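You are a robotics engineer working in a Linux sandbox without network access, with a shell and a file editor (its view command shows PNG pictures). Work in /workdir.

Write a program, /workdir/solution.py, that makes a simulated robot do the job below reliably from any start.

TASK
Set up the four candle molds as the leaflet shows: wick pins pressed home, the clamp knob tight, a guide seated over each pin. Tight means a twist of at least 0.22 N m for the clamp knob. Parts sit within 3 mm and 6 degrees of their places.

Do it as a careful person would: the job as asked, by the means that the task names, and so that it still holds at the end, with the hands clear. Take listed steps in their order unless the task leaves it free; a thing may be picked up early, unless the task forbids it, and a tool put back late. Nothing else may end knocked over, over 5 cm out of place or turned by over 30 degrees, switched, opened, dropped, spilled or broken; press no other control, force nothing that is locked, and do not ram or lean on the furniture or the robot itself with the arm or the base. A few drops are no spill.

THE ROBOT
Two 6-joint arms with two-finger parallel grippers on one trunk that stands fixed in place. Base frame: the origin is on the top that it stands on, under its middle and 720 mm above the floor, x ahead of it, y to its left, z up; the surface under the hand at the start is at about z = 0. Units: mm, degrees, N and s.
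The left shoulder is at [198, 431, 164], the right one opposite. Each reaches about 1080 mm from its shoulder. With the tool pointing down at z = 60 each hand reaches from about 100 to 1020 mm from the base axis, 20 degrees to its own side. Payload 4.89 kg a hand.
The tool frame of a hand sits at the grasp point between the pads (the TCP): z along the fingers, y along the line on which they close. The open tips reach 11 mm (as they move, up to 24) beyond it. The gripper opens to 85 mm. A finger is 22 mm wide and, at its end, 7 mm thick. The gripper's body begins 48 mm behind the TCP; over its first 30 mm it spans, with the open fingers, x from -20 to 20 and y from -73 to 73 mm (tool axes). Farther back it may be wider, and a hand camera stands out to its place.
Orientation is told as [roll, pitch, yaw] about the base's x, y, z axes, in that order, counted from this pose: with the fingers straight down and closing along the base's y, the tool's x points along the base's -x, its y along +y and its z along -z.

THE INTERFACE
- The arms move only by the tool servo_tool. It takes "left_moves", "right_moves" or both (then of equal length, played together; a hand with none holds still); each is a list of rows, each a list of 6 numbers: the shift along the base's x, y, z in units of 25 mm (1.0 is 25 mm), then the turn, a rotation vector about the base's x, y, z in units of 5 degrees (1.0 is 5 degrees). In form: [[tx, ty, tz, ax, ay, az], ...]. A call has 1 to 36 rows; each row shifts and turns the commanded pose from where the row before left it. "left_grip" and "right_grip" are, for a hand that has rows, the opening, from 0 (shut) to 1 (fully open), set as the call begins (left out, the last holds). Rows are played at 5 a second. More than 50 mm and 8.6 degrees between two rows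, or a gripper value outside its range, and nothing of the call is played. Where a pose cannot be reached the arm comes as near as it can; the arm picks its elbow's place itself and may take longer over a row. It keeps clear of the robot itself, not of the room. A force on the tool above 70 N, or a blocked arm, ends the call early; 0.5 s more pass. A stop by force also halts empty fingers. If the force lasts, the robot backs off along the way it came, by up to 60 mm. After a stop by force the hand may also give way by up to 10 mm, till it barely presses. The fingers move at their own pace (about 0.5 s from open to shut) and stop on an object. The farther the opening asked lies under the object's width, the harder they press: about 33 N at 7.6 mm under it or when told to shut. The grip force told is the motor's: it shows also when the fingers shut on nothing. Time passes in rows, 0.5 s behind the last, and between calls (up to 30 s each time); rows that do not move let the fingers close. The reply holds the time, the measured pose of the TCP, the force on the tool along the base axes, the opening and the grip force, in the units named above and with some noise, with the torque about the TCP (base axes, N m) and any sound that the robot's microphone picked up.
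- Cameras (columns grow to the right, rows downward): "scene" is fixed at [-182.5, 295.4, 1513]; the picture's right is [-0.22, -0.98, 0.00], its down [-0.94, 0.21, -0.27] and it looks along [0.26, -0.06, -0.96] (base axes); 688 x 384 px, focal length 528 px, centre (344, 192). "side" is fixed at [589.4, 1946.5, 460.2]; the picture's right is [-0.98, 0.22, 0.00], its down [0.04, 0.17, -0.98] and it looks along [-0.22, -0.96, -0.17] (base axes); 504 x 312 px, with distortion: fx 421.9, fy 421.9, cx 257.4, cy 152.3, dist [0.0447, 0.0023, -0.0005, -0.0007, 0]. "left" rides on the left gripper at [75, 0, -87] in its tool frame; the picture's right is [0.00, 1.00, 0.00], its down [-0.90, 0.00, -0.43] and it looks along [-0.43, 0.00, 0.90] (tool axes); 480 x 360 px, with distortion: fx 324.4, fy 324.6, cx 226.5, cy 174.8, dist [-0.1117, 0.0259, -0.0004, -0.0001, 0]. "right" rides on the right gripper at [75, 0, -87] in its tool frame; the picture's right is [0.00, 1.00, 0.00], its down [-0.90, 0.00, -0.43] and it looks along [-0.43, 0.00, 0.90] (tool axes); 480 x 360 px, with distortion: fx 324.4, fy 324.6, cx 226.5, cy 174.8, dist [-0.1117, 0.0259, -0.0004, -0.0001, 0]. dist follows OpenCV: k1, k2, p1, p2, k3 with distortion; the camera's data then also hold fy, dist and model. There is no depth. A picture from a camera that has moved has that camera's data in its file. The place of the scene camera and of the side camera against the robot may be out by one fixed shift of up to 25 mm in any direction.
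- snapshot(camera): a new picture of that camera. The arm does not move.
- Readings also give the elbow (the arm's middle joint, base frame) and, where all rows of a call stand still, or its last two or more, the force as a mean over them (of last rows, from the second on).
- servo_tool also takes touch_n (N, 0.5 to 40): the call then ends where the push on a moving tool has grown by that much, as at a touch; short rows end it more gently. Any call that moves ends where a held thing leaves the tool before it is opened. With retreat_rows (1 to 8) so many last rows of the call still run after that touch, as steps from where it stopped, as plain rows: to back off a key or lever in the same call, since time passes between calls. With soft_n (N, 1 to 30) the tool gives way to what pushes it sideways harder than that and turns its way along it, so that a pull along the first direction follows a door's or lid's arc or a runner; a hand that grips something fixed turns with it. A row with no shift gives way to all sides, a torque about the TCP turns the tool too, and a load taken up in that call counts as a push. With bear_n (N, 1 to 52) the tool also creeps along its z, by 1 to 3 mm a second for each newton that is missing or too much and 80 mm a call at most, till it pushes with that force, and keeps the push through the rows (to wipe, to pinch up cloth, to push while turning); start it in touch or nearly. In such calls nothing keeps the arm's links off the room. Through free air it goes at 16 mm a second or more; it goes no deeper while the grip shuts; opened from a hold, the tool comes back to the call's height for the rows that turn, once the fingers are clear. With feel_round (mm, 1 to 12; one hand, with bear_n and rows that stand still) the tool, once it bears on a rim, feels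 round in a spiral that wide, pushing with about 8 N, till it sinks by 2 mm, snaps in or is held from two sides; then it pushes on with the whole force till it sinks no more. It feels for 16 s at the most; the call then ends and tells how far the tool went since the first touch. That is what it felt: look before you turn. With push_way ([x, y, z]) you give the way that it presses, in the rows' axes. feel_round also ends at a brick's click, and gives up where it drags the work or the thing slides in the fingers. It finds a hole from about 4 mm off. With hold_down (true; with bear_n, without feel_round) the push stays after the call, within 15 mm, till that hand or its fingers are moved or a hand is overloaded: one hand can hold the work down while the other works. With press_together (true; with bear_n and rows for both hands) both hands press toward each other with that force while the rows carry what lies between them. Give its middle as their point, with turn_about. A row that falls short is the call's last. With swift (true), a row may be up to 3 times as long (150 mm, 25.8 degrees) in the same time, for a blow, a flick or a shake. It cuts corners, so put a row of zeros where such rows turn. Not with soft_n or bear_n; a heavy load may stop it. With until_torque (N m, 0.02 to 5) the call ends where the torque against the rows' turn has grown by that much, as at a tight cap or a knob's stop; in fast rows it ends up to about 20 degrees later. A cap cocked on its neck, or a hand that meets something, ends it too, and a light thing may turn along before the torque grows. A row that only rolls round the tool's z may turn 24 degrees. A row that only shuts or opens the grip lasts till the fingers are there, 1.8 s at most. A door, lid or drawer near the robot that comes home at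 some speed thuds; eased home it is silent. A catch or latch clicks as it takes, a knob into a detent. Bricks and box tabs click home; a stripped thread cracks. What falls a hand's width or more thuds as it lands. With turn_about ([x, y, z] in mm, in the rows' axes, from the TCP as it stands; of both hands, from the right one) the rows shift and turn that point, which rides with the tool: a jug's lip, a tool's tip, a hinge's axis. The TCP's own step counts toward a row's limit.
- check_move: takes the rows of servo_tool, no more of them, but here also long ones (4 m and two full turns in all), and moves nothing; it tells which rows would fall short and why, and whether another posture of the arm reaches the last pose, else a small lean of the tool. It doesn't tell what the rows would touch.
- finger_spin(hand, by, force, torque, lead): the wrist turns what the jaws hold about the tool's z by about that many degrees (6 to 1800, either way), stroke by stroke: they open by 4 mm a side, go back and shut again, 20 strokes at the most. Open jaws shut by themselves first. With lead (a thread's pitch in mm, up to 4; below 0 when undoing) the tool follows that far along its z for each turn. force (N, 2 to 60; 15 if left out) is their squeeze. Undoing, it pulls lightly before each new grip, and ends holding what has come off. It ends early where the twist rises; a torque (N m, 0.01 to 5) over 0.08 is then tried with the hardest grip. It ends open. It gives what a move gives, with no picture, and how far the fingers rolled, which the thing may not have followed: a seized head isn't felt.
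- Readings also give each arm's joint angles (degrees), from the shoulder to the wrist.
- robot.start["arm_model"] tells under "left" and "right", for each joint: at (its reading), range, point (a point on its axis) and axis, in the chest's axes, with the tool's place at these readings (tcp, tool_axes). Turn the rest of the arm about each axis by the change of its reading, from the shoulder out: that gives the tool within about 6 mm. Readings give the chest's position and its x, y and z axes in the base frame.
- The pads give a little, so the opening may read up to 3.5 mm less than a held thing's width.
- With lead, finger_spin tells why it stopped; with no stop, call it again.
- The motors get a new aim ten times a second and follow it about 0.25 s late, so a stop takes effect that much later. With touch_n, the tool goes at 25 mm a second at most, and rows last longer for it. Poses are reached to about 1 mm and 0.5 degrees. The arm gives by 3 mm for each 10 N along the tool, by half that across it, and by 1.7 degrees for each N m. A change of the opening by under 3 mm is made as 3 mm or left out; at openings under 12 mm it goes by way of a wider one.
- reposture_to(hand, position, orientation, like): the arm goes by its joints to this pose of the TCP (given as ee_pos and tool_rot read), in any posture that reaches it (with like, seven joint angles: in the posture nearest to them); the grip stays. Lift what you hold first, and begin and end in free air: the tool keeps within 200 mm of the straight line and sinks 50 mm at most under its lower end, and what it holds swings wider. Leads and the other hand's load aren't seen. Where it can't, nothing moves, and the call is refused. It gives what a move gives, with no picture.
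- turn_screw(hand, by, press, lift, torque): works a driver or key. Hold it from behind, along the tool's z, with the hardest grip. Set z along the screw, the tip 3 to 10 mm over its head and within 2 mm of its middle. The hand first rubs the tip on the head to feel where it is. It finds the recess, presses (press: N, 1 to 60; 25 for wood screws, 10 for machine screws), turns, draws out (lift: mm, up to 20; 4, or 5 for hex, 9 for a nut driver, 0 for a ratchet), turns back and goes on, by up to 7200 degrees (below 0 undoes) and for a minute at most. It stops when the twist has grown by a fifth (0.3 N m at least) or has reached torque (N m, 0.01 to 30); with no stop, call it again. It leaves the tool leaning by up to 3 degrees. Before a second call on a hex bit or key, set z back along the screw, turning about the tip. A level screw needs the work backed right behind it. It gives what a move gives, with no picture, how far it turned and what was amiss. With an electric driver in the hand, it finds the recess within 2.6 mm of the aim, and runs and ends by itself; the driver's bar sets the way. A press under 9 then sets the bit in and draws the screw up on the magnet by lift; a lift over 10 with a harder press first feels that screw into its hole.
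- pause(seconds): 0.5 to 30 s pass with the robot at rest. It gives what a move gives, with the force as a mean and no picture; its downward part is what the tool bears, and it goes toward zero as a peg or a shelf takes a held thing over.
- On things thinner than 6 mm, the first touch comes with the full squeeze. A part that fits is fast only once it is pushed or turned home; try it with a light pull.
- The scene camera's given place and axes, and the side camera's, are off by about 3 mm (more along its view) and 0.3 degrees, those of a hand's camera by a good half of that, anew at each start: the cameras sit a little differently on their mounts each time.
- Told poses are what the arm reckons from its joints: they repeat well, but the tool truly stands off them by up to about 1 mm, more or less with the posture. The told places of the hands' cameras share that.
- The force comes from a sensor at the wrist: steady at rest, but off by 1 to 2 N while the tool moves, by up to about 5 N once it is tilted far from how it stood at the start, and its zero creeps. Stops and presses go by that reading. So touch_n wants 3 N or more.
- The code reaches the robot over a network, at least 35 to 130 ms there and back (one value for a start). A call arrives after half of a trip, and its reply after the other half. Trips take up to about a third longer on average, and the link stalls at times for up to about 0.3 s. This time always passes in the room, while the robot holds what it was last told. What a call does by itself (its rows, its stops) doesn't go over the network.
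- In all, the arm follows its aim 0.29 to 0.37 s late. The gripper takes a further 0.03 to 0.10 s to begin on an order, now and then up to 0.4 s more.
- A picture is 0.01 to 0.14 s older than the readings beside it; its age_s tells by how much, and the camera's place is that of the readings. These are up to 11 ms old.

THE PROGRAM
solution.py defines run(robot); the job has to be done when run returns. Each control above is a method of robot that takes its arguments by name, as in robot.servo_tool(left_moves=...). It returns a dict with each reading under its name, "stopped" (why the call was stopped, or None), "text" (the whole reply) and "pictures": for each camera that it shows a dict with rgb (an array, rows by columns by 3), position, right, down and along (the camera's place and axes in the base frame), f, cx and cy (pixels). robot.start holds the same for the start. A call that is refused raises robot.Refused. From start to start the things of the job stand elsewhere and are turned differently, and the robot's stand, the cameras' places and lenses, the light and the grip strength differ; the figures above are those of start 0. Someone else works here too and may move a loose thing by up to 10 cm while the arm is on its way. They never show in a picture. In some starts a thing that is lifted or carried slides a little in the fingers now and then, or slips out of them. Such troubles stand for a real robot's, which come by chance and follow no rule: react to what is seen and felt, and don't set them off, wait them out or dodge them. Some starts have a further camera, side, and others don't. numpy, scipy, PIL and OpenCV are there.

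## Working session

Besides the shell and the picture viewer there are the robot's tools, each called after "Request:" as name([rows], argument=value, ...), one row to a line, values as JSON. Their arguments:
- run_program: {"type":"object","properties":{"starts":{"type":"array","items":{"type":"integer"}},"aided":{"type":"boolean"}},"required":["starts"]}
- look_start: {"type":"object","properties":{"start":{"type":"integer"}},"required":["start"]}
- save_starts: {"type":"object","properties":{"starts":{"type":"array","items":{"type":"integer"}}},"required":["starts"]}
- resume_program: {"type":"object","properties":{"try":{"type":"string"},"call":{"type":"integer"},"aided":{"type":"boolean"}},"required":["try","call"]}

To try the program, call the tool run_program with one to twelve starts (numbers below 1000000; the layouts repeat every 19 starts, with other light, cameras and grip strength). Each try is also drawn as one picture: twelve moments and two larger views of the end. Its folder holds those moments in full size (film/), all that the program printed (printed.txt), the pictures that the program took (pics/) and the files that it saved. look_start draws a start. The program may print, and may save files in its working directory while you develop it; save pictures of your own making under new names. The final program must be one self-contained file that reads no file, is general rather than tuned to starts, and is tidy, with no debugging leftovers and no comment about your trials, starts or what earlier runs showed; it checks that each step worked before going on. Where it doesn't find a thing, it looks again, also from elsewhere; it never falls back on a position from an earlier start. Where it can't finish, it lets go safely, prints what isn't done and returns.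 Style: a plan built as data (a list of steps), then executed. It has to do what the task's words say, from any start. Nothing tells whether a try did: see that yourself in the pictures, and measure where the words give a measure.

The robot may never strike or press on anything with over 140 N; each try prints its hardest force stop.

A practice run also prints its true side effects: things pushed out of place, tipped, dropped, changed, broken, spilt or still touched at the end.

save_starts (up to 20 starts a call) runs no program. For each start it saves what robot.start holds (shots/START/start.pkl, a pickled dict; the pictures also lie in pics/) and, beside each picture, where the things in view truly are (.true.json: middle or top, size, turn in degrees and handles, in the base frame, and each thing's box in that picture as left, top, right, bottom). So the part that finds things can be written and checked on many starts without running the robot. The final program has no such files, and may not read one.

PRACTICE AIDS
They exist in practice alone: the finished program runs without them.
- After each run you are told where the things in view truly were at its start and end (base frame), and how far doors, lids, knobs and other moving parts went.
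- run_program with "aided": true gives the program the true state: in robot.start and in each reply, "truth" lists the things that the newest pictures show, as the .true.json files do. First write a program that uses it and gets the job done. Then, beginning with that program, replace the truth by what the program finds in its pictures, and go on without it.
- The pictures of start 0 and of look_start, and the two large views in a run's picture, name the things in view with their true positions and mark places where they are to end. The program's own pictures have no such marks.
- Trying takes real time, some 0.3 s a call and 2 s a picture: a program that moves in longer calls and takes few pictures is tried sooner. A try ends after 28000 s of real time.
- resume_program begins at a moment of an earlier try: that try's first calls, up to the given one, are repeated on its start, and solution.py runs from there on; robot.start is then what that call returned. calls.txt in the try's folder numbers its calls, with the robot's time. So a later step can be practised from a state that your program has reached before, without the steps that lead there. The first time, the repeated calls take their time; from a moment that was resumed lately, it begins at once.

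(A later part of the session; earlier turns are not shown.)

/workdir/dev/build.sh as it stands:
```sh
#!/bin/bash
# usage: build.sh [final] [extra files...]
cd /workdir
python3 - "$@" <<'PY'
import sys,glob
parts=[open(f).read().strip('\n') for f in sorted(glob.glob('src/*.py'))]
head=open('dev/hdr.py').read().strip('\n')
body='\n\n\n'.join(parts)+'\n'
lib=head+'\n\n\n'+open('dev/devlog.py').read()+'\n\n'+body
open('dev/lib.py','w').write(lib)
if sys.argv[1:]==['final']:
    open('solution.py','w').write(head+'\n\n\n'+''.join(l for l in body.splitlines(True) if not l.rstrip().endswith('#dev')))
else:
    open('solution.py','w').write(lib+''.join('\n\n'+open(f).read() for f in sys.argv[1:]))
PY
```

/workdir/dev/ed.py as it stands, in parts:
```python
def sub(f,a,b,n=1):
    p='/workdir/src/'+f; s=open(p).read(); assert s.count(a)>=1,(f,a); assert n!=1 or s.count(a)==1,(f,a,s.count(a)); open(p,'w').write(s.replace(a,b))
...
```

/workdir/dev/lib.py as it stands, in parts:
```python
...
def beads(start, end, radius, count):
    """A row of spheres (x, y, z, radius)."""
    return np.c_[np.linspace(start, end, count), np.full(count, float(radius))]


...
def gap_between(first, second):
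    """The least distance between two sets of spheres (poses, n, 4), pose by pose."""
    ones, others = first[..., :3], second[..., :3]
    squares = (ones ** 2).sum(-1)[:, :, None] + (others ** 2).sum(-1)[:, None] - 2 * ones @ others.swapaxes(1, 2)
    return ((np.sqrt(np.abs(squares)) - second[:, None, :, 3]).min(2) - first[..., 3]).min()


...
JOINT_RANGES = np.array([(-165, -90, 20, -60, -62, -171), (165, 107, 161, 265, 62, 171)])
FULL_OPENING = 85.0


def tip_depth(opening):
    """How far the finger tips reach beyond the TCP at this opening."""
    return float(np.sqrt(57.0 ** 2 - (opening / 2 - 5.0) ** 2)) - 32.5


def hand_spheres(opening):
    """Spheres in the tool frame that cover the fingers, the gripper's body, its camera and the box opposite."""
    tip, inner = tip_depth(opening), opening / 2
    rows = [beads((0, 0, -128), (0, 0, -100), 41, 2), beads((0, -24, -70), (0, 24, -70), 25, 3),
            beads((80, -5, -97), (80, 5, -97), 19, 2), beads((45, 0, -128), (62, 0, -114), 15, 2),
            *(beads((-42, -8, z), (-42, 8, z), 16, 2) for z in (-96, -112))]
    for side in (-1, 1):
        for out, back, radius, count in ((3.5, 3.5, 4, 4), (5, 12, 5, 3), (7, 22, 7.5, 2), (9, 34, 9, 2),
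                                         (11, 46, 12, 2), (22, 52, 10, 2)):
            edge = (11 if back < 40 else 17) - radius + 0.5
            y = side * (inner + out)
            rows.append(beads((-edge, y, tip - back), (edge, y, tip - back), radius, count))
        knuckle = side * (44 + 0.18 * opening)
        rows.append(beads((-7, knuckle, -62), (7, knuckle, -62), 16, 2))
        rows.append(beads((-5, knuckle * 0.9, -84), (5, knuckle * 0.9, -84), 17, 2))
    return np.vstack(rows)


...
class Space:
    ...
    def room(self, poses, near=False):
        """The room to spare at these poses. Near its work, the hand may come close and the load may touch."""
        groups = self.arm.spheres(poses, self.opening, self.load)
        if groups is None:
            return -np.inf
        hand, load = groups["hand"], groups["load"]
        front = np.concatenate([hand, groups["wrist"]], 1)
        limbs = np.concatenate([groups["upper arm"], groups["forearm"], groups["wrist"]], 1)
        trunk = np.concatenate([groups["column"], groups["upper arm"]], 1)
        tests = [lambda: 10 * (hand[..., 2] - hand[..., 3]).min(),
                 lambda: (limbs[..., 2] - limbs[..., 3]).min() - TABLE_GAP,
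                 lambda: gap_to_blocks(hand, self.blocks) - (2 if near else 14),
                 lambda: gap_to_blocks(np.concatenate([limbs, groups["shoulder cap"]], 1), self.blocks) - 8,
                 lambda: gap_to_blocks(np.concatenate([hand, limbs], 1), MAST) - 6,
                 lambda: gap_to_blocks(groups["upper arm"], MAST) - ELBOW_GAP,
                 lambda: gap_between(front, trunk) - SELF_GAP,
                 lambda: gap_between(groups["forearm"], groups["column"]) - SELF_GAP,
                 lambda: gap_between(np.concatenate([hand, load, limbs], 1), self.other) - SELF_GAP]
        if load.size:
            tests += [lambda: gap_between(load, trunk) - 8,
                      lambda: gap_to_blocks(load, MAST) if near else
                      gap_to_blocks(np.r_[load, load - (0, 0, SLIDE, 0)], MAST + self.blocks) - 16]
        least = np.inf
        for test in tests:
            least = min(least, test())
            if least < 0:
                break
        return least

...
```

```bash
cd /workdir; cat src/65_search*
```

```text
# ---------------------------------------------------------------------------
# Looking the table over, checking on what is known, and searching for what is lost.
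# ---------------------------------------------------------------------------

# Where the hands' cameras look over the table from: (arm, x, y, z, the tool's yaw, its lean).
VIEWPOINTS = [(0, 400, 400, 520, 0, 25), (0, 330, 620, 420, 35, 45), (0, 300, 170, 480, 0, 42),
              (1, 400, -400, 520, 0, 25), (1, 300, -170, 480, 0, 42), (1, 300, 0, 470, 0, -12),
              (1, 230, -60, 450, -90, 10), (1, 420, -150, 420, 45, 45), (1, 300, -330, 480, -90, -10),
              (1, 330, -330, 480, -55, -5), (0, 230, 60, 450, 90, 10), (0, 420, 150, 420, -45, 45),
              (0, 290, 470, 480, 90, 0), (0, 300, 300, 470, 0, -12), (1, 300, -300, 470, 0, -12)]
FIRST_ROUND = 6     # so many of them are always taken
# Where they look at one place from: (the camera's distance, its height, the tool's lean).
RINGS, OVERHEAD = [(175, 245, -10), (150, 380, 4)], (-50, 430, 25)
CAMERA_IN_TOOL = (75.0, 0.0, -87.0)


def seeing_from(x, y, z, yaw, lean):
    """The tool's pose that has its camera at this place."""
    return tool_at(x, y, z, yaw, lean) @ shift(*np.negative(CAMERA_IN_TOOL))


def nearest_arms(bench, place):
    return sorted(bench.arms, key=lambda arm: length((arm.kinematics.shoulder - place)[:2]))


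def unladen(view):
    """A view without what its own hand holds."""
    arm = view.arm
    return view.without(arm.held.kind.shape.mask(arm.pose @ arm.grip, view, 5)) if arm.held else view


def look_from(bench, arm, pose):
    """A picture taken with the hand at a pose; None if it can't get there."""
    opening = arm.opening if arm.held else FULL_OPENING
    if bench.space(arm, opening).room(pose) < 0:
        return None
    try:
        bench.go(arm, pose)
    except NoWay:
        return None
    if arm.opening < opening - 3:
        arm.stay(3, opening)
    return unladen(bench.look(arm))


def look_round(bench, place, rings, most):
    """Pictures of a place from different sides."""
    views, yaws = [], []
    arms = sorted(nearest_arms(bench, place), key=lambda arm: arm.held is not None)
    for (distance, height, lean), arm in itertools.product(rings, arms):
        poses = {yaw: seeing_from(*apply(shift(*place) @ turn(z=yaw), (-distance, 0, height)), yaw, lean)
                 for yaw in range(0, 360, 30)}
        while poses and len(views) < most:
            yaw = min(poses, key=lambda yaw: twist_cost(arm, poses[yaw]))
            pose = poses.pop(yaw)
            if all(abs(wrap(yaw - other)) > 75 for other in yaws) and (view := look_from(bench, arm, pose)):
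                views.append(view)
                yaws.append(yaw)
    return views


def twist_cost(arm, pose):
    """Grows as the wrist has to turn far, or near to its stops."""
    now, then = arm.kinematics.postures(np.array([arm.pose, pose]))[:, 5]
    return np.nan_to_num(abs(then - now) / 30 + max(0.0, abs(then) - 140) / 3, nan=100.0)


def take_stock(bench):
    """Works out from the survey's pictures where the parts rest."""
    for thing in bench.things:
        thing.put("lost", None)
    for kind in KINDS:
        views = bench.views
        covers = [(LEAFLET, bench.leaflet), (BASE, bench.base.pose)]
        for shape, pose in [cover for cover in covers if cover[1] is not None]:
            views = [view.without(shape.mask(pose, view)) for view in views]
        poses = [pose for pose in sightings(kind, views, ((TABLE_FRONT - 30, TABLE_BACK), bench.span))
                 if is_free(bench, kind, pose)]
        for thing, pose in zip(bench.of(kind), poses):
            thing.put("loose", pose)
    stock_rack(bench)


def is_free(bench, kind, pose):
    """Whether a part at this pose is on the table, and not under the leaflet."""
    middle = kind.middle(pose)
    x, y, _ = (-np.inf, 0, 0) if bench.leaflet is None else apply(inverse(bench.leaflet), middle)
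    return bench.on_table(middle) and (x < -6 or abs(y) > LEAFLET_HALF + 20)


def stock_rack(bench):
    for thing, slot in zip(bench.of(pin), RACK_SLOTS):
        if thing.pose is None and bench.rack.state == "loose":
            thing.put("loose", bench.rack.pose @ slot, bench.rack)


def is_surveyed(bench):
    return bench.leaflet is not None and len(bench.views) >= FIRST_ROUND


def survey(bench):
    """Looks over the table from one place after another until the leaflet and all the parts are seen."""
    for index, *camera in VIEWPOINTS:
        view = look_from(bench, bench.arms[index], seeing_from(*camera))
        if view is None:
            continue
        bench.views.append(view)
        end = min((end for view in bench.views for end in table_ends(view)), key=abs, default=None)
        if end is not None:
            bench.span = sorted((end, end - np.sign(end) * 2 * TABLE_HALF))
        leaflet, ends = leaflet_pose(bench.views)
        if ends == 2 or len(bench.views) >= FIRST_ROUND:
            bench.leaflet = leaflet
        if is_surveyed(bench):
            take_stock(bench)
        log("  looked", view.arm.name, len(bench.views), "lost:", [thing.kind.name for thing in bench.lost()] * is_surveyed(bench), bench.span, ends)  #dev
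        if not bench.lost():
            return


def is_calibrated(bench, index):
    return bench.arms[index].calibrated


def calibrate(bench, index):
    """Learns how a hand's camera sits on its mount by looking at the base from all round."""
    arm, (x, y, _) = bench.arms[index], place_of(bench.base.pose)
    poses = [tool_at(x, y, height, yaw) for yaw, height in zip(range(-180, 180, 72), (320, 175, 175, 320, 175))]
    poses.sort(key=lambda pose: arm.kinematics.postures(pose)[0, 5])
    views = list(filter(None, (look_from(bench, arm, pose) for pose in poses)))
    if len(views) < 3:
        raise Trouble(f"the {arm.name} camera can't be brought round the base")
    fit = fit_shape(bench.shape_of(bench.base), bench.base.pose, views, (10, 10, 0, 0, 0, 5), (12, 8, 4, 2, 2),
                    mount_slack=(3, 3, 3, 0.3, 0.3, 0.3))
    log("  mount", arm.name, len(views), desc(fit.mount), desc(fit.pose), round(fit.match, 2))  #dev
    if not fit.good(0.7):
        raise loss(bench.base)
    arm.mount, arm.calibrated = arm.mount @ fit.mount, True
    bench.base.put("loose", fit.pose)
    for view in bench.views:
        if view.arm is arm:
            view.pose = view.pose @ fit.mount
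    for thing in bench.standing():
        if thing.carrier is None and thing is not bench.base:
            fit = refit(thing.kind, thing.shape, thing.pose, bench.views, 4.0)
            if fit.good(0.5):
                thing.put("loose", fit.pose)


def loss(thing):
    """The trouble to raise where a thing is not at its place."""
    thing.put("lost", thing.pose)
    return Trouble(f"the {thing.kind.name} is not where it should be")


def sight(bench, thing, view, slack):
    """Whether a picture agrees with a thing's pose within some slack; a loose thing's pose is corrected."""
    fit = refit(thing.kind, bench.shape_of(thing), thing.pose, [view.among(bench.solids(thing))], slack)
    log("  sight", thing.kind.name, desc(inverse(thing.pose) @ fit.pose), round(fit.match, 2), round(fit.seen, 2))  #dev
    if fit.seen < 0.1:
        return True
    if fit.match < (0.55 if tilt_of(thing.pose) < 3 and thing is not bench.base else 0.45):
        return False
    if thing.state == "fitted":
        return (misfit(fit.pose, thing.pose, thing.kind.period) < (3, 3, 5, 5)).all()
    thing.put("loose", fit.pose)
    return True


def is_exposed(bench, thing):
    """Whether a thing shows on its own, and could have been moved on its own."""
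    if thing.state == "loose":
        return thing.carrier is None
    covers = {seal: bench.fitted(pin, thing.site), tube: bench.fitted(plate, None), plate: bench.fitted(knob, None)}
    return thing.kind is not pin and not covers.get(thing.kind)


def slot_of(bench, kind, pose):
    """The place in the rack that a pin stands in, either end up; None for any other part or pose."""
    slots = [bench.rack.pose @ slot for slot in RACK_SLOTS] if kind is pin and bench.rack.state == "loose" else []
    return next((slot for slot in slots for end in (pose, pose @ END_OVER_END)
                 if (misfit(end, slot, 0) < (4, 30, 6, 1)).all()), None)


def locate(bench, kind, views, place):
    """The pose of a part of this kind that the pictures show near a place and that is not known yet, or None."""
    region = [(centre - 200, centre + 200) for centre in place[:2]]
    if not kind.holds:
        poses = sightings(kind, views, region)
        if kind is base and bench.fitted(plate, None):
            rise = bench.fitted(plate, None).relative[2, 3]
            poses += [shift(z=-rise) @ pose for pose in sightings(plate, views, region, rise)]
        return next(iter(poses), None)
    views = [view.among(bench.solids()) for view in views]
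    images = [strays(view, kind, plain_ground(bench, view, kind)) for view in views]
    guesses = sightings(kind, views, region)[:kind.count] + backed_poses(kind, views, images, place)
    over = shift(*kind.shape.middle) @ turn(x=180) @ shift(*-kind.shape.middle)
    guesses += [pose @ over for pose in guesses[:5] if kind is not pin]
    guesses += [shift(z=rise) @ seat @ flip for seat in free_seats(bench, kind).values()
                for rise in (0, FITTINGS[kind].entry - FITTINGS[kind].seat) for flip in (np.eye(4), over)
                if apart(seat, shift(*place)) < 150]
    fits = [fit_freely(kind, pose, views) for pose in guesses]
    fits = filter(None, (pin_fit(fit, views, images) for fit in fits)) if kind is pin else fits
    fits = list(fits)  #dev
    for fit in sorted(fits, key=lambda fit: fit.points * (0.4 - fit.match))[:3]: log("   fit", kind.name, desc(fit.pose), round(tilt_of(fit.pose)), round(fit.match, 2), round(fit.seen, 2), fit.points, is_borne(kind, fit.pose, bench.standing()))  #dev
    others = bench.standing()
    fits = [fit for fit in fits if fit.good(0.55, 0.25) and is_free(bench, kind, fit.pose)
            and not is_known(kind, fit.pose, others)
            and (is_borne(kind, fit.pose, others) or slot_of(bench, kind, fit.pose) is not None)]
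    return settled(kind, max(fits, key=lambda fit: fit.points * (fit.match - 0.4)).pose) if fits else None


def plain_ground(bench, view, kind):
    """Where a picture shows the level tops on which a part may lie, off their edges, which look like pins."""
    margins = {0.0: 17 if kind is pin else 9, 18.0: 7}
    margins |= {thing.pose[2, 3] + 5: 7 for thing in bench.of(plate, "fitted")}
    margins |= {thing.pose[2, 3] + 23: 7 for thing in bench.of(seal, "fitted") if kind is pin}
    heights = np.where(bench.on_table(view.surface), view.surface[..., 2], np.inf)
    return sum(cv2.erode(np.uint8(abs(heights - level) < 0.5), np.ones((margin, margin), np.uint8))
               for level, margin in margins.items())


def free_seats(bench, kind):
    sites = FITTINGS[kind].sites if kind.holds and has_base(bench) else ()
    return {site: seat_of(bench, kind, site) for site in sites if not bench.fitted(kind, site)}


def lodge(bench, thing, pose):
    """Notes where a thing was found; one that lies on its seat counts as fitted."""
    kind = thing.kind
    if not kind.holds and thing.pose is not None:
        pose = aligned(pose, thing.pose, kind.period)
    if kind is pin and tilt_of(pose) > 90:
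        pose = pose @ END_OVER_END
    log("  found", kind.name, desc(pose), round(tilt_of(pose)), truth_near(kind, pose))  #dev
    thing.put("loose", pose)
    thing.fast = False
    stock_rack(bench)
    if (slot := slot_of(bench, kind, pose)) is not None:
        thing.put("loose", slot, bench.rack)
    for site, seat in free_seats(bench, kind).items():
        if (misfit(pose, seat, kind.period) < FITTINGS[kind].leeway).all():
            thing.put("fitted", pose if kind is knob else aligned(seat, pose, kind.period), bench.base, site)


def examine(bench, place):
    """Looks at a place from all round: checks on the things known near it, and locates lost ones."""
    log("  examine", place.round())  #dev
    among_pins = bench.of(pin, "fitted") and length((place - bench.base.middle)[:2]) < 100
    views = look_round(bench, np.r_[place[:2], 70 if among_pins else 25], RINGS, 4)
    if not views:
        return
    for thing in bench.standing():
        if length((thing.middle - place)[:2]) < 180 and is_exposed(bench, thing):
            showing = [view for view in views if share_in_view(thing.shape, thing.pose, view) > 0.8]
            if len(showing) > 1 and not any(sight(bench, thing, view, 4.0) for view in showing):
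                print(loss(thing))
    for kind in KINDS:
        for thing in bench.of(kind, "lost"):
            pose = locate(bench, kind, views, place)
            if pose is None:
                break
            lodge(bench, thing, pose)


def clues(bench):
    """Places at which lost things may be: where they were last, then where pictures from above show something."""
    last = [thing.middle for thing in bench.lost() if thing.pose is not None]
    yield from last
    centre = last[0] if last else np.zeros(3)
    sweep = sorted(VIEWPOINTS, key=lambda viewpoint: length(viewpoint[1:3] - centre[:2]))
    for view in filter(None, itertools.chain(
            (view for place in last for view in look_round(bench, place * (1, 1, 0), [OVERHEAD], 2)),
            (look_from(bench, bench.arms[index], seeing_from(*camera)) for index, *camera in sweep))):
        for kind in KINDS:
            if bench.of(kind, "lost"):
                view = view.among(bench.solids())
                image = strays(view, kind, plain_ground(bench, view, kind))
                for place in sorted(stray_places(view, image, kind), key=lambda place: length(place - centre))[:3]:
                    if bench.of(kind, "lost"):
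                        yield place


def has_base(bench):
    return bench.base.state == "loose"


def all_found(bench):
    return not bench.lost() and not bench.doubts


def search(bench):
    """Examines one place after another until nothing is lost; what doesn't turn up is missing till it is needed."""
    examined = []
    while bench.doubts:
        examined.append(bench.doubts.pop())
        examine(bench, examined[-1])
    for place in clues(bench) if bench.lost() else ():
        if all(length((place - other)[:2]) > 50 for other in examined):
            examined.append(place)
            examine(bench, place)
        if not bench.lost():
            return
    for thing in bench.lost():
        print(f"The {thing.kind.name} is missing.")
        thing.put("missing", thing.pose)


def search_again(bench):
    for thing in bench.things:
        if thing.state == "missing":
            thing.put("lost", thing.pose)
    search(bench)
```

```bash
cd /workdir/dev; ./r <<'E'
from ed import *
sub('10_kinematics','''FULL_OPENING = 85.0
''','''FULL_OPENING = 85.0
BOX = np.vstack([beads((-42, -8, z), (-42, 8, z), 16, 2) for z in (-96, -112)])     # opposite the hand's camera
''')
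sub('10_kinematics','''    """Spheres in the tool frame that cover the fingers, the gripper's body, its camera and the box opposite."""
    tip, inner = tip_depth(opening), opening / 2
    rows = [beads((0, 0, -128), (0, 0, -100), 41, 2), beads((0, -24, -70), (0, 24, -70), 25, 3),
            beads((80, -5, -97), (80, 5, -97), 19, 2), beads((45, 0, -128), (62, 0, -114), 15, 2),
            *(beads((-42, -8, z), (-42, 8, z), 16, 2) for z in (-96, -112))]
''','''    """Spheres in the tool frame that cover the box, the gripper's body, its camera and the fingers."""
    tip, inner = tip_depth(opening), opening / 2
    rows = [BOX, beads((0, 0, -128), (0, 0, -100), 41, 2), beads((0, -24, -70), (0, 24, -70), 25, 3),
            beads((80, -5, -97), (80, 5, -97), 19, 2), beads((45, 0, -128), (62, 0, -114), 15, 2)]
''')
sub('40_arms','''        hand, load = groups["hand"], groups["load"]
        front = np.concatenate([hand, groups["wrist"]], 1)
''','''        hand, gripper, load = groups["hand"], groups["hand"][:, len(BOX):], groups["load"]
        front = np.concatenate([gripper, groups["wrist"]], 1)
''')
sub('40_arms','''gap_between(np.concatenate([hand, load, limbs], 1), self.other)''','''gap_between(np.concatenate([gripper, load, limbs], 1), self.other)''')
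E
cat ed.py; ./build.sh; (OMP_NUM_THREADS=1 python3 off.py 5 7 11 > /tmp/o1.txt 2>&1 &  OMP_NUM_THREADS=1 python3 off.py 6 18 1 > /tmp/o2.txt 2>&1; wait); cat /tmp/o1.txt /tmp/o2.txt | cut -c1-250
```

```text
def sub(f,a,b,n=1):
    p='/workdir/src/'+f; s=open(p).read(); assert s.count(a)>=1,(f,a); assert n!=1 or s.count(a)==1,(f,a,s.count(a)); open(p,'w').write(s.replace(a,b))
def between(f,a,b,new):
    p='/workdir/src/'+f; s=open(p).read(); i=s.index(a); j=s.index(b,i) if b else len(s); open(p,'w').write(s[:i]+new+s[j:])
5 FAIL seat pin guide 4: no pin guide can be brought to its place seL seL seL1 > seL tuL > seL1 > seL piL piL piR piR tuL tuL tuL tuL1 > tuL plR1 > plR knL guL guR guL2 > guL rows 819s cpu 65s
7 ok guL2 > DRAW10 seL seR seL seL1 > seL piL piL piR piR tuL tuL tuL tuL1 > tuL plR1 > plR knL guL guL guR guL2 > guR rows 879s cpu 54s
11 ok seR seL seL seR piR piR piR1 piR1 tuR tuL tuL tuL plR knR guR guR guR guR rows 749s cpu 27s
6 ok seR seR seL seL1 > seL piL piR piR piR tuL tuL tuL tuL1 > tuL plR knL guL guL guR guL1 > guL rows 777s cpu 29s
18 ok seR seL seL seL piL piL piR piR tuL tuR tuL tuL1 > tuL plR knL guL guL guR guR1 > guR rows 747s cpu 27s
1 ok seL seL seR seL1 > seL piR piR piR piR tuL tuL tuL tuL plR1 > plR knR guR guR guR guR rows 747s cpu 29sTraceback (most recent call last):
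  File "/workdir/dev/_t5212.py", line 2, in <module>
    sub('10_kinematics','''FULL_OPENING = 85.0
    ~~~^^^^^^^^^^^^^^^^^^^^^^^^^^^^^^^^^^^^^^^
    ''','''FULL_OPENING = 85.0
    ^^^^^^^^^^^^^^^^^^^^^^^^^^
    BOX = np.vstack([beads((-42, -8, z), (-42, 8, z), 16, 2) for z in (-96, -112)])     # opposite the hand's camera
    ^^^^^^^^^^^^^^^^^^^^^^^^^^^^^^^^^^^^^^^^^^^^^^^^^^^^^^^^^^^^^^^^^^^^^^^^^^^^^^^^^^^^^^^^^^^^^^^^^^^^^^^^^^^^^^^^
    ''')
    ^^^^
  File "/workdir/dev/ed.py", line 2, in sub
    p='/workdir/src/'+f; s=open(p).read(); assert s.count(a)>=1,(f,a); assert n!=1 or s.count(a)==1,(f,a,s.count(a)); open(p,'w').write(s.replace(a,b))
                           ~~~~^^^
FileNotFoundError: [Errno 2] No such file or directory: '/workdir/src/10_kinematics'
```

```bash
cd /workdir/dev; ./r <<'E'
from ed import *
sub('10_kinematics.py','''FULL_OPENING = 85.0
''','''FULL_OPENING = 85.0
BOX = np.vstack([beads((-42, -8, z), (-42, 8, z), 16, 2) for z in (-96, -112)])     # opposite the hand's camera
''')
sub('10_kinematics.py','''    """Spheres in the tool frame that cover the fingers, the gripper's body, its camera and the box opposite."""
    tip, inner = tip_depth(opening), opening / 2
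    rows = [beads((0, 0, -128), (0, 0, -100), 41, 2), beads((0, -24, -70), (0, 24, -70), 25, 3),
            beads((80, -5, -97), (80, 5, -97), 19, 2), beads((45, 0, -128), (62, 0, -114), 15, 2),
            *(beads((-42, -8, z), (-42, 8, z), 16, 2) for z in (-96, -112))]
''','''    """Spheres in the tool frame that cover the box, the gripper's body, its camera and the fingers."""
    tip, inner = tip_depth(opening), opening / 2
    rows = [BOX, beads((0, 0, -128), (0, 0, -100), 41, 2), beads((0, -24, -70), (0, 24, -70), 25, 3),
            beads((80, -5, -97), (80, 5, -97), 19, 2), beads((45, 0, -128), (62, 0, -114), 15, 2)]
''')
sub('40_arms.py','''        hand, load = groups["hand"], groups["load"]
        front = np.concatenate([hand, groups["wrist"]], 1)
''','''        hand, gripper, load = groups["hand"], groups["hand"][:, len(BOX):], groups["load"]
        front = np.concatenate([gripper, groups["wrist"]], 1)
''')
sub('40_arms.py','''gap_between(np.concatenate([hand, load, limbs], 1), self.other)''','''gap_between(np.concatenate([gripper, load, limbs], 1), self.other)''')
E
./build.sh; (OMP_NUM_THREADS=1 python3 off.py 5 7 > /tmp/o1.txt 2>&1 &  OMP_NUM_THREADS=1 python3 off.py 11 11 > /tmp/o2.txt 2>&1; wait); cat /tmp/o1.txt /tmp/o2.txt | cut -c1-250; grep -h "take wick" ../runs/043_start68/log.txt | cut -c1-150
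```

```text
5 ok seL seL seL1 > seL tuL > seL1 > seL piL piL piR piR tuL tuL tuL tuL1 > tuL plR1 > plR knL guL guR guR2 > guL guL2 > guL rows 900s cpu 72s
7 ok guL2 > DRAW10 seL seR seL seL1 > seL piL piL piR piR tuL tuL tuL tuL1 > tuL plR1 > plR knL guL guL guR guL2 > guR rows 879s cpu 54s
11 ok seR seL seL seR piR piR piR1 piR1 tuR tuL tuL tuL plR knR guR guR guR guR rows 749s cpu 29s
11 ok seR seL seL seR piR piR piR1 piR1 tuR tuL tuL tuL plR knR guR guR guR guR rows 749s cpu 28s
take wick pin right (290.4 -398.2 74.0 | 0.0 0.0 99.9) 0 28.0 [0. 0. 1.] 457.7
take wick pin right (279.5 -517.0 74.0 | 0.0 0.0 -124.9) 0 28.0 [0. 0. 1.] 508.0
take wick pin right (296.0 -435.6 80.2 | -0.0 30.0 10.0) 1 28.0 [0. 0. 1.] 549.5
take wick pin right (286.3 -468.0 80.2 | 0.0 30.0 70.1) 1 28.0 [0. 0. 1.] 593.8
```

```bash
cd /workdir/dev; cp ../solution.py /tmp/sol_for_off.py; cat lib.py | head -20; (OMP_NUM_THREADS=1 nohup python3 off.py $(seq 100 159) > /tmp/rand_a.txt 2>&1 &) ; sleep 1
```

```text
"""Sets up the four candle molds as the leaflet shows: seals, wick pins, tubes, clamp plate, clamp knob, pin guides.

The hands' cameras find the parts, and each part's shape is fitted to the pictures. The arms travel on ways that are
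checked against all that is known to stand on the table. Each part is felt down onto its seat and checked there; one
that has been moved or has slipped is searched for and taken up again. PLAN, at the end of the file, lists the steps.
"""

import collections
import copy
import functools
import itertools
import re
from dataclasses import dataclass, field, replace

import cv2
import numpy as np
from scipy.spatial import ConvexHull
from scipy.spatial.transform import Rotation
```

Request:
run_program(starts=[78,79,80,76,81,87])

```text
start 78: the program ran to its end; ended at 1704 s after 823 calls; force stops 0; side effects: none; picture: runs/046_start78/film.png
truly, at the start (base frame, mm): mold base middle [309.0, 125.0, 62.0], turned 90.0 degrees; rubber seal middle [435.0, 478.0, 12.0], turned 169.0 degrees; mold tube middle [196.0, 316.0, 38.0], turned -34.0 degrees; pin guide middle [143.0, -32.0, 10.0], turned 156.0 degrees; rubber seal middle [391.0, 294.0, 12.0], turned -28.0 degrees; mold tube middle [231.0, 451.0, 38.0], turned 82.0 degrees; pin guide middle [427.0, -178.0, 10.0], turned 10.0 degrees; rubber seal middle [80.0, 184.0, 12.0], turned -12.0 degrees; mold tube middle [326.0, 526.0, 38.0], turned 175.0 degrees; pin guide middle [179.0, 135.0, 10.0], turned -65.0 degrees; rubber seal middle [198.0, 542.0, 12.0], turned 149.0 degrees; mold tube middle [291.0, 258.0, 38.0], turned -87.0 degrees; pin guide middle [182.0, -193.0, 10.0], turned -143.0 degrees; clamp plate middle [417.0, -336.0, 12.0], turned -174.0 degrees; wick pin middle [261.0, -63.0, 63.0], turned -69.0 degrees; wick pin middle [275.0, -100.0, 63.0], turned -69.0 degrees
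truly, at the end (base frame, mm): mold base middle [309.0, 126.0, 62.0], turned 90.0 degrees; rubber seal middle [267.0, 83.0, 23.0], turned -147.0 degrees; mold tube middle [267.0, 167.0, 63.0], turned 102.0 degrees; pin guide middle [266.0, 168.0, 103.0], turned 45.0 degrees; rubber seal middle [351.0, 168.0, 23.0], turned 63.0 degrees; mold tube middle [351.0, 83.0, 63.0], turned -7.0 degrees; pin guide middle [267.0, 84.0, 103.0], turned 135.0 degrees; rubber seal middle [267.0, 168.0, 23.0], turned -147.0 degrees; mold tube middle [267.0, 83.0, 63.0], turned -140.0 degrees; pin guide middle [351.0, 168.0, 103.0], turned 135.0 degrees; rubber seal middle [351.0, 84.0, 23.0], turned 24.0 degrees; mold tube middle [351.0, 168.0, 63.0], turned -178.0 degrees; pin guide middle [350.0, 84.0, 103.0], turned 45.0 degrees; clamp plate middle [308.0, 126.0, 101.0], turned -90.0 degrees; wick pin middle [351.0, 168.0, 74.0], turned 40.0 degrees; wick pin middle [267.0, 168.0, 74.0], turned 111.0 degrees
insert wick pin 3: the wick pin has left the right hand
seat pin guide 4: the pin guide has left the right hand
The four molds are set up.

start 79: the program ran to its end; ended at 1419 s after 663 calls; force stops 0; side effects: none; picture: runs/046_start79/film.png
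truly, at the start (base frame, mm): mold base middle [275.0, 107.0, 62.0], turned -87.0 degrees; rubber seal middle [451.0, 367.0, 12.0], turned 92.0 degrees; mold tube middle [416.0, 261.0, 38.0], turned -87.0 degrees; pin guide middle [147.0, -36.0, 10.0], turned -120.0 degrees; rubber seal middle [62.0, 192.0, 12.0], turned 93.0 degrees; mold tube middle [316.0, 485.0, 38.0], turned -101.0 degrees; pin guide middle [526.0, -287.0, 10.0], turned 5.0 degrees; rubber seal middle [5.0, 290.0, 12.0], turned 124.0 degrees; mold tube middle [262.0, 377.0, 38.0], turned 17.0 degrees; pin guide middle [405.0, -41.0, 10.0], turned -157.0 degrees; rubber seal middle [530.0, 429.0, 12.0], turned -67.0 degrees; mold tube middle [256.0, 260.0, 38.0], turned 2.0 degrees; pin guide middle [426.0, 153.0, 10.0], turned -142.0 degrees; clamp plate middle [254.0, -344.0, 12.0], turned 1.0 degrees; wick pin middle [308.0, -72.0, 63.0], turned -99.0 degrees; wick pin middle [301.0, -111.0, 63.0], turned -99.0 degrees
truly, at the end (base frame, mm): mold base middle [274.0, 107.0, 62.0], turned -87.0 degrees; rubber seal middle [230.0, 147.0, 23.0], turned 78.0 degrees; mold tube middle [230.0, 147.0, 63.0], turned -25.0 degrees; pin guide middle [230.0, 146.0, 103.0], turned 48.0 degrees; rubber seal middle [314.0, 152.0, 23.0], turned -173.0 degrees; mold tube middle [320.0, 68.0, 63.0], turned 81.0 degrees; pin guide middle [320.0, 68.0, 103.0], turned -131.0 degrees; rubber seal middle [320.0, 68.0, 23.0], turned -79.0 degrees; mold tube middle [235.0, 62.0, 63.0], turned -9.0 degrees; pin guide middle [235.0, 62.0, 103.0], turned -42.0 degrees; rubber seal middle [235.0, 62.0, 23.0], turned -32.0 degrees; mold tube middle [315.0, 152.0, 63.0], turned -85.0 degrees; pin guide middle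 [315.0, 152.0, 103.0], turned 138.0 degrees; clamp plate middle [275.0, 107.0, 101.0], turned 93.0 degrees; wick pin middle [314.0, 152.0, 74.0], turned 26.0 degrees; wick pin middle [230.0, 147.0, 74.0], turned 116.0 degrees
seat rubber seal 1: the rubber seal has left the left hand
The four molds are set up.

start 80: the program ran to its end; ended at 1287 s after 635 calls; force stops 0; side effects: none; picture: runs/046_start80/film.png
truly, at the start (base frame, mm): mold base middle [275.0, 200.0, 62.0], turned -90.0 degrees; rubber seal middle [180.0, 477.0, 12.0], turned 155.0 degrees; mold tube middle [132.0, 228.0, 38.0], turned -64.0 degrees; pin guide middle [328.0, 3.0, 10.0], turned -164.0 degrees; rubber seal middle [207.0, 370.0, 12.0], turned 58.0 degrees; mold tube middle [314.0, 371.0, 38.0], turned 85.0 degrees; pin guide middle [80.0, 135.0, 10.0], turned 79.0 degrees; rubber seal middle [387.0, 650.0, 12.0], turned -150.0 degrees; mold tube middle [412.0, 279.0, 38.0], turned -68.0 degrees; pin guide middle [328.0, -98.0, 10.0], turned -27.0 degrees; rubber seal middle [307.0, 520.0, 12.0], turned -159.0 degrees; mold tube middle [411.0, 384.0, 38.0], turned -153.0 degrees; pin guide middle [536.0, -25.0, 10.0], turned 127.0 degrees; clamp plate middle [216.0, -254.0, 12.0], turned -85.0 degrees; wick pin middle [228.0, 64.0, 63.0], turned -100.0 degrees; wick pin middle [222.0, 25.0, 63.0], turned -100.0 degrees
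truly, at the end (base frame, mm): mold base middle [275.0, 200.0, 62.0], turned -90.0 degrees; rubber seal middle [317.0, 158.0, 23.0], turned -129.0 degrees; mold tube middle [231.0, 242.0, 63.0], turned 179.0 degrees; pin guide middle [317.0, 242.0, 103.0], turned 135.0 degrees; rubber seal middle [317.0, 242.0, 23.0], turned 119.0 degrees; mold tube middle [232.0, 159.0, 63.0], turned 146.0 degrees; pin guide middle [232.0, 241.0, 103.0], turned -135.0 degrees; rubber seal middle [232.0, 159.0, 23.0], turned -135.0 degrees; mold tube middle [317.0, 243.0, 63.0], turned -173.0 degrees; pin guide middle [233.0, 158.0, 103.0], turned -45.0 degrees; rubber seal middle [232.0, 242.0, 23.0], turned 157.0 degrees; mold tube middle [317.0, 158.0, 63.0], turned -122.0 degrees; pin guide middle [317.0, 158.0, 103.0], turned -134.0 degrees; clamp plate middle [274.0, 200.0, 101.0], turned 0.0 degrees; wick pin middle [317.0, 242.0, 74.0], turned 23.0 degrees; wick pin middle [232.0, 242.0, 74.0], turned -22.0 degrees
The four molds are set up.

start 76: the program ran to its end; ended at 1480 s after 747 calls; force stops 0; side effects: none; picture: runs/046_start76/film.png
truly, at the start (base frame, mm): mold base middle [285.0, 202.0, 62.0], turned -94.0 degrees; rubber seal middle [171.0, 609.0, 12.0], turned 1.0 degrees; mold tube middle [414.0, 521.0, 38.0], turned -76.0 degrees; pin guide middle [131.0, -51.0, 10.0], turned -67.0 degrees; rubber seal middle [89.0, 270.0, 12.0], turned -82.0 degrees; mold tube middle [445.0, 294.0, 38.0], turned 20.0 degrees; pin guide middle [121.0, 187.0, 10.0], turned 112.0 degrees; rubber seal middle [198.0, 406.0, 12.0], turned -24.0 degrees; mold tube middle [319.0, 424.0, 38.0], turned 88.0 degrees; pin guide middle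 [477.0, -160.0, 10.0], turned 85.0 degrees; rubber seal middle [306.0, 672.0, 12.0], turned -4.0 degrees; mold tube middle [164.0, 510.0, 38.0], turned 118.0 degrees; pin guide middle [455.0, 146.0, 10.0], turned 56.0 degrees; clamp plate middle [101.0, -197.0, 12.0], turned 9.0 degrees; clamp knob middle [473.0, 48.0, 13.0], turned -121.0 degrees; leaflet middle [626.0, 259.0, 133.0], turned -86.0 degrees
truly, at the end (base frame, mm): mold base middle [285.0, 202.0, 62.0], turned -94.0 degrees; rubber seal middle [330.0, 241.0, 23.0], turned 133.0 degrees; mold tube middle [324.0, 157.0, 63.0], turned -66.0 degrees; pin guide middle [324.0, 157.0, 103.0], turned 40.0 degrees; rubber seal middle [246.0, 247.0, 23.0], turned 140.0 degrees; mold tube middle [240.0, 162.0, 63.0], turned 91.0 degrees; pin guide middle [245.0, 247.0, 103.0], turned 41.0 degrees; rubber seal middle [324.0, 157.0, 23.0], turned 175.0 degrees; mold tube middle [246.0, 246.0, 63.0], turned 40.0 degrees; pin guide middle [331.0, 241.0, 103.0], turned -50.0 degrees; rubber seal middle [240.0, 162.0, 23.0], turned 8.0 degrees; mold tube middle [330.0, 240.0, 63.0], turned -95.0 degrees; pin guide middle [241.0, 163.0, 103.0], turned 131.0 degrees; clamp plate middle [285.0, 201.0, 101.0], turned -4.0 degrees; wick pin middle [246.0, 247.0, 74.0], turned -26.0 degrees; wick pin middle [240.0, 162.0, 75.0], turned -115.0 degrees
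seat rubber seal 3: the rubber seal has left the left hand
seat rubber seal 4: the rubber seal is not where it should be
The four molds are set up.

start 81: the program ran to its end; ended at 1592 s after 787 calls; force stops 0; side effects: none; picture: runs/046_start81/film.png
truly, at the start (base frame, mm): mold base middle [275.0, 200.0, 62.0], turned -90.0 degrees; rubber seal middle [402.0, 52.0, 12.0], turned -120.0 degrees; mold tube middle [121.0, 306.0, 38.0], turned -112.0 degrees; pin guide middle [29.0, 90.0, 10.0], turned -131.0 degrees; rubber seal middle [182.0, 427.0, 12.0], turned 16.0 degrees; mold tube middle [445.0, 486.0, 38.0], turned -28.0 degrees; pin guide middle [426.0, 187.0, 10.0], turned 35.0 degrees; rubber seal middle [272.0, 578.0, 12.0], turned 46.0 degrees; mold tube middle [410.0, 638.0, 38.0], turned 16.0 degrees; pin guide middle [201.0, 348.0, 10.0], turned -22.0 degrees; rubber seal middle [143.0, 513.0, 12.0], turned -16.0 degrees; mold tube middle [303.0, 438.0, 38.0], turned -121.0 degrees; pin guide middle [471.0, -113.0, 10.0], turned -76.0 degrees; clamp plate middle [98.0, -216.0, 12.0], turned -178.0 degrees; wick pin middle [272.0, 20.0, 63.0], turned -67.0 degrees; clamp knob middle [139.0, 111.0, 13.0], turned 105.0 degrees
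truly, at the end (base frame, mm): mold base middle [275.0, 200.0, 62.0], turned -90.0 degrees; rubber seal middle [317.0, 242.0, 23.0], turned 16.0 degrees; mold tube middle [317.0, 158.0, 63.0], turned 52.0 degrees; pin guide middle [317.0, 157.0, 103.0], turned -135.0 degrees; rubber seal middle [317.0, 158.0, 23.0], turned -12.0 degrees; mold tube middle [232.0, 242.0, 63.0], turned 17.0 degrees; pin guide middle [316.0, 242.0, 103.0], turned -45.0 degrees; rubber seal middle [232.0, 242.0, 23.0], turned 145.0 degrees; mold tube middle [233.0, 157.0, 63.0], turned 46.0 degrees; pin guide middle [232.0, 157.0, 103.0], turned 135.0 degrees; rubber seal middle [233.0, 158.0, 23.0], turned -47.0 degrees; mold tube middle [316.0, 242.0, 63.0], turned 104.0 degrees; pin guide middle [232.0, 242.0, 103.0], turned -136.0 degrees; clamp plate middle [274.0, 200.0, 101.0], turned 180.0 degrees; wick pin middle [317.0, 242.0, 74.0], turned -113.0 degrees; wick pin middle [232.0, 242.0, 74.0], turned -23.0 degrees
seat rubber seal 2: the rubber seal is not where it should be
The four molds are set up.

start 87: the program ran to its end; ended at 1669 s after 788 calls; force stops 0; side effects: none; picture: runs/046_start87/film.png
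truly, at the start (base frame, mm): mold base middle [289.0, -183.0, 62.0], turned -95.0 degrees; rubber seal middle [200.0, -18.0, 12.0], turned -114.0 degrees; mold tube middle [166.0, 87.0, 38.0], turned -67.0 degrees; pin guide middle [426.0, -319.0, 10.0], turned 137.0 degrees; rubber seal middle [311.0, 121.0, 12.0], turned -33.0 degrees; mold tube middle [98.0, -124.0, 38.0], turned 73.0 degrees; pin guide middle [518.0, -541.0, 10.0], turned -20.0 degrees; rubber seal middle [228.0, 301.0, 12.0], turned 152.0 degrees; mold tube middle [22.0, 124.0, 38.0], turned 178.0 degrees; pin guide middle [369.0, -424.0, 10.0], turned -155.0 degrees; rubber seal middle [439.0, 221.0, 12.0], turned 65.0 degrees; mold tube middle [317.0, 305.0, 38.0], turned -177.0 degrees; pin guide middle [466.0, -447.0, 10.0], turned 137.0 degrees; clamp plate middle [191.0, -681.0, 12.0], turned -96.0 degrees; wick pin middle [292.0, -397.0, 63.0], turned -95.0 degrees; wick pin middle [288.0, -437.0, 63.0], turned -95.0 degrees
truly, at the end (base frame, mm): mold base middle [289.0, -183.0, 62.0], turned -95.0 degrees; rubber seal middle [251.0, -137.0, 23.0], turned 106.0 degrees; mold tube middle [334.0, -144.0, 63.0], turned -76.0 degrees; pin guide middle [250.0, -138.0, 103.0], turned -140.0 degrees; rubber seal middle [243.0, -222.0, 23.0], turned 66.0 degrees; mold tube middle [250.0, -138.0, 63.0], turned -142.0 degrees; pin guide middle [334.0, -145.0, 103.0], turned 130.0 degrees; rubber seal middle [334.0, -145.0, 23.0], turned 178.0 degrees; mold tube middle [243.0, -221.0, 63.0], turned -172.0 degrees; pin guide middle [243.0, -221.0, 103.0], turned -50.0 degrees; rubber seal middle [327.0, -228.0, 23.0], turned 68.0 degrees; mold tube middle [328.0, -228.0, 63.0], turned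 163.0 degrees; pin guide middle [328.0, -229.0, 103.0], turned -139.0 degrees; clamp plate middle [289.0, -183.0, 101.0], turned -5.0 degrees; wick pin middle [251.0, -137.0, 74.0], turned 108.0 degrees; wick pin middle [327.0, -228.0, 74.0], turned 27.0 degrees
stand mold tube 2: the mold tube has left the left hand
The four molds are set up.
```

```bash
cd /workdir; pgrep -fa off.py | cut -c1-80; grep -c " ok " /tmp/rand_a.txt; grep -v " ok " /tmp/rand_a.txt | cut -c1-220
```

```text
0
Traceback (most recent call last):
  File "/workdir/dev/off.py", line 92, in <module>
    b=setup(n,layout(n)); t0=time.time(); r,ev=execute(b,len(sys.argv)==2)
              ~~~~~~^^^
  File "/workdir/dev/off.py", line 88, in layout
    def layout(n): return layouts()[n] if n<100 else random_layout(n)
                                                     ~~~~~~~~~~~~~^^^
  File "/workdir/dev/off.py", line 86, in random_layout
    th+=[('wick pin','loose',1,shift(s,0,5),None) for s in RACK_SLOTS]
                               ~~~~~^^^^^^^
  File "/workdir/dev/lib.py", line 65, in shift
    pose[:3, 3] = x, y, z
    ~~~~^^^^^^^
ValueError: setting an array element with a sequence. The requested array would exceed the maximum number of dimension of 1.
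```

```bash
cd /workdir; for r in 78 79 80 76 81 87; do echo "-- $r"; grep -a "SOUND\|SHORT\|UNEXP\|SLID\|snapped False" runs/046_start$r/log.txt | grep -av "snap" | cut -c1-170 | head -8; grep -a "snapped" runs/046_start$r/log.txt | cut -c1-80; done
```

```text
-- 78
  in hand SLID (1.0 -0.2 3.2 | 0.0 0.0 -0.2) 0.46 [0.85, 0.85, 0.85, 0.26] 25.9
  snapped True (-1.1 -0.1 -2.5 | 0.1 0.3 0.0)
  snapped True (-0.9 0.5 -2.6 | -0.1 -0.0 0.0)
  snapped True (0.2 -1.3 -2.6 | -0.3 0.2 -0.0)
  snapped True (0.6 0.6 1.0 | 0.1 0.5 -0.2)
-- 79
  snapped True (-1.2 0.4 -1.7 | 0.4 -0.0 -0.0)
  snapped True (-0.2 0.8 -2.3 | 0.2 -0.2 -0.0)
  snapped True (-1.1 -0.9 -2.0 | -0.6 0.3 -0.0)
  snapped True (-0.7 -0.6 -1.2 | 0.0 -0.2 -0.0)
-- 80
  in hand SLID (0.5 0.6 18.8 | -0.0 0.0 0.0) 0.23 [0.3, 0.19, 0.77, 0.77] 48.0
  snapped True (-0.9 1.0 -2.0 | -0.1 0.2 0.0)
  snapped True (-1.3 0.6 -1.2 | 0.2 0.2 -0.0)
  snapped True (1.5 0.0 -1.7 | -0.1 -0.4 -0.1)
  snapped True (-0.2 -0.6 -2.1 | 0.0 0.0 0.0)
-- 76
  snapped True (-1.1 0.7 -1.4 | 0.2 0.2 0.0)
  snapped True (0.9 -0.9 -2.3 | -0.4 -0.1 -0.0)
  snapped True (-0.0 -1.4 -1.4 | -0.0 -0.1 0.0)
  snapped True (-0.8 -1.7 -2.1 | -0.1 0.2 -0.0)
-- 81
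  in hand SLID (0.5 -0.3 2.3 | 0.0 0.0 4.7) 0.28 [0.83, 0.83, 0.23, 0.27] 26.0
  snapped True (1.3 -1.0 -2.5 | -0.1 -0.0 0.0)
  snapped True (-1.3 -0.2 -1.9 | -0.1 0.3 0.0)
  snapped True (1.6 -0.8 -1.3 | -0.0 -0.1 0.0)
  snapped True (-0.9 -0.4 -2.2 | -0.0 0.2 -0.0)
-- 87
  in hand SLID (0.8 0.5 -0.0 | -0.0 0.0 -0.0) 0.57 [0.82, 0.82, 0.24, 0.24] 54.1
   SOUND ['heard: thud'] 669.2
  snapped True (0.6 0.4 -1.5 | 0.0 -0.4 -0.0)
  snapped True (-0.8 1.9 -2.0 | 0.5 0.2 0.0)
  snapped True (0.6 -0.1 1.0 | 0.3 0.1 0.0)
  snapped True (0.1 -0.2 4.3 | 0.2 0.1 -0.0)
```

```bash
cd /workdir/dev; sed -i "s/shift(s,0,5),None) for s in RACK_SLOTS/s,None) for s in RACK_SLOTS/" off.py; grep -n "shift(s,0,5)\|RACK_SLOTS" *.py | grep -v "^lib" | cut -c1-160; (OMP_NUM_THREADS=1 nohup python3 off.py $(seq 100 2 139) > /tmp/rand_a.txt 2>&1 &); (OMP_NUM_THREADS=1 nohup python3 off.py $(seq 101 2 139) > /tmp/rand_b.txt 2>&1 &) ; sleep 570; cat /tmp/rand_[ab].txt | cut -c1-200
```

```text
e2.py:11:    for t,s in zip([t for t in x.things if t.kind is pin],RACK_SLOTS):
e2.py:12:        t.pose=K.pose@shift(s,0,5)
off.py:86:    th+=[('wick pin','loose',1,s,None) for s in RACK_SLOTS]
x0.py:41:    ts+=[Thing(pin,ts[2].pose@shift(x,0,5)) for x in RACK_SLOTS]
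100 ok seL seR seL1 > seL seL1 > seL piL piL piR piR tuL tuL tuL tuL plR knL guL guL guR guR2 > guR rows 740s cpu 22s
102 ok seR seL seL1 > seL seL1 > seL piR piR piR piR tuL tuL tuL tuR plR knR guR guR guR guL rows 762s cpu 20s
104 ok DRAW20 seR seL1 > seR seL seL piL piL piL piL tuL tuR2 > tuL tuL1 > tuL tuL1 > tuL plR1 > plR knR guR guR guR guR1 > guR rows 865s cpu 33s
106 ok seL seL1 > seL seL1 > seL seL1 > seL piL piL piL piL tuL tuL tuL tuL1 > tuL plL knL guL guL guL guL2 > guL rows 800s cpu 27s
108 ok seL seL seL seL piR piR piR piR tuL tuL tuL tuL plR1 > plR knL guL guL guR2 > guR guR1 > guR rows 750s cpu 23s
110 ok DRAW36 seL seL > seR seL seL piL piL piR piR tuL tuL tuL tuL plL knL guL guR guR2n > guL guR2 > guL rows 799s cpu 32s
101 ok guL > DRAW29 seL seL > seR seL seL piL piL piL piL tuR tuL tuL tuL2 > tuL plR1 > plR knR guR guR guR guR rows 819s cpu 28s
103 ok seL seL seL seL1 > seL piR piR piR piR tuL tuL tuL tuL plR knR1 > knR guRn guR guL guR1 > guR rows 815s cpu 21s
105 ok seL seL seL seL1 > seL piR piR piR piR tuL tuR tuR tuL2 > tuL2 > tuL plR knL guR guR guR guR2 > guR rows 803s cpu 21s
107 ok seL seR seL1 > seL seL1 > seL piR piR piR piR tuR tuL tuL tuL2 > tuR plR knR guL guL guR guR2 > guR rows 821s cpu 22s
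109 ok seL seL seR seR piR piR piR piR tuL tuL tuL1 > tuL tuL1 > tuL plR knR guR guL guL guR rows 718s cpu 21s
111 ok seR seL seR seL piR piR piR piR tuL tuL tuL tuR plR knR1 > knR guL guL guRn guR rows 772s cpu 18s
113 ok seR seR seL seL piR piR piR1 piR1 tuL tuL tuL tuL plR knR1 > knR guR guL guR guR1 > guR rows 765s cpu 29s
115 ok seL seR seL seL1 > seL piR piR piR piR tuL tuL tuR2 > tuL tuL1 > tuL plL knR guR guR guR guL rows 829s cpu 24s
117 ok seL seR seL seL1 > seL piL piR piR piL tuL tuL tuL tuL1 > tuL plR knL guL guR guL guR rows 794s cpu 20s
119 ok seL seL seR seL piR piR piL piL tuL tuL tuL tuL2 > tuL plR1 > plR knR guL guL guR guR2 > guR rows 770s cpu 20s
121 ok seR seL seL seL1 > seL piR piR piR piR tuL tuR tuL tuL plR knR1 > knR guL guR guR guL2 > guL rows 824s cpu 20s
123 ok seR seR seL seL piL piL piR piR tuL tuL tuL tuL1 > tuL plR1 > plR knR guR guR guR guR rows 705s cpu 23s
125 ok DRAW68 seL seL1 > seR seL seL piL piL piR piR tuL tuL tuL tuL plR knR guR guR guR guR rows 746s cpu 23s
127 FAIL seat pin guide 4: no pin guide can be brought to its place seR seL seL seR piR piR piL piR1 tuL tuL tuL tuL plR knL guR guR guR rows 742s cpu 19s
129 ok seR seR seR seL piR piR piR piR tuL tuR tuL tuL2 > tuL plR1 > plL knR guR guR guR guR2 > guR rows 853s cpu 22s
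131 ok DRAW18 seR seL1 > seR seL seL piL piL piR piR tuL tuL tuL2 > tuL tuL1 > tuL plR knR guL guL guL guL rows 807s cpu 27s
133 ok seL seL seL seL1 > seL piL piL piR piR tuL tuL tuL tuL plR knR guL guR guL guL rows 723s cpu 17s
135 FAIL seat pin guide 4: no pin guide can be brought to its place seL seL seL seL1 > seL piR piR piR1 piR1 tuR tuR tuL tuL plR knR guL guL guR rows 682s cpu 21s
137 ok seL seL seL seL1 > seL piL piR piR piL tuL tuL tuL tuL plR knL1 > knR guL guL guR guR1 > guL rows 824s cpu 22s
139 ok seL seL seR1 > seR seL1 > seL piR piR piR piR tuL tuL tuL tuR plR1 > plL knR guR guR guR guR rows 821s cpu 24s
```

```bash
cd /workdir/dev; pgrep -fa off.py | cut -c1-80; tail -3 /tmp/rand_a.txt | cut -c1-200; (OMP_NUM_THREADS=1 timeout 200 python3 why.py 127 | cut -c1-600; OMP_NUM_THREADS=1 timeout 200 python3 why.py 135 | cut -c1-600)
```

```text
112 FAIL seat rubber seal 3: no rubber seal can be brought to its place seR seL rows 67s cpu 482s
114 ok seR seL1 > seL seL1 > seL seL1 > seL piR piR piR piR tuL tuR tuL tuL2 > tuL plR knL guL guR guL guR rows 862s cpu 23s
116 ok seL seL seL seL piL piR piL piR1 tuL tuL tuL tuL plR1 > plL knR guR guR guR guR1 > guL rows 891s cpu 40s
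FAIL seat pin guide 4: no pin guide can be brought to its place
pin guide (589.8 -8.9 0.0 | 0.0 0.0 10.8) near [] leaflet (542.5 -252.3 0.0 | 0.0 27.7 6.6)
  left {'hand+limbs': 19, 'hand': 15, 'joints': 9, 'table+hand': 2, 'table+hand+limbs': 1}
  right {'hand+limbs': 21, 'hand': 12, 'joints': 9, 'table+hand+limbs': 2, 'table+hand': 2}
FAIL seat pin guide 4: no pin guide can be brought to its place
pin guide (106.3 -6.2 0.0 | 0.0 0.0 -80.8) near [('mold base', array([245.,  -2.]))] leaflet (557.5 -14.4 0.0 | 0.0 27.7 7.8)
  left {'mast': 10, 'hand+mast': 12, 'hand': 2, 'hand+limbs': 6, 'noway': 3, 'joints': 8, 'table+mast': 1, 'table+hand+limbs': 2, 'table+hand+other': 1, 'axis': 1}
  right {'mast': 10, 'hand+mast': 14, 'hand': 2, 'hand+limbs': 6, 'joints': 8, 'mast+other': 1, 'table+mast': 2, 'table+hand+limbs': 2, 'table+hand+mast+other': 1}
```

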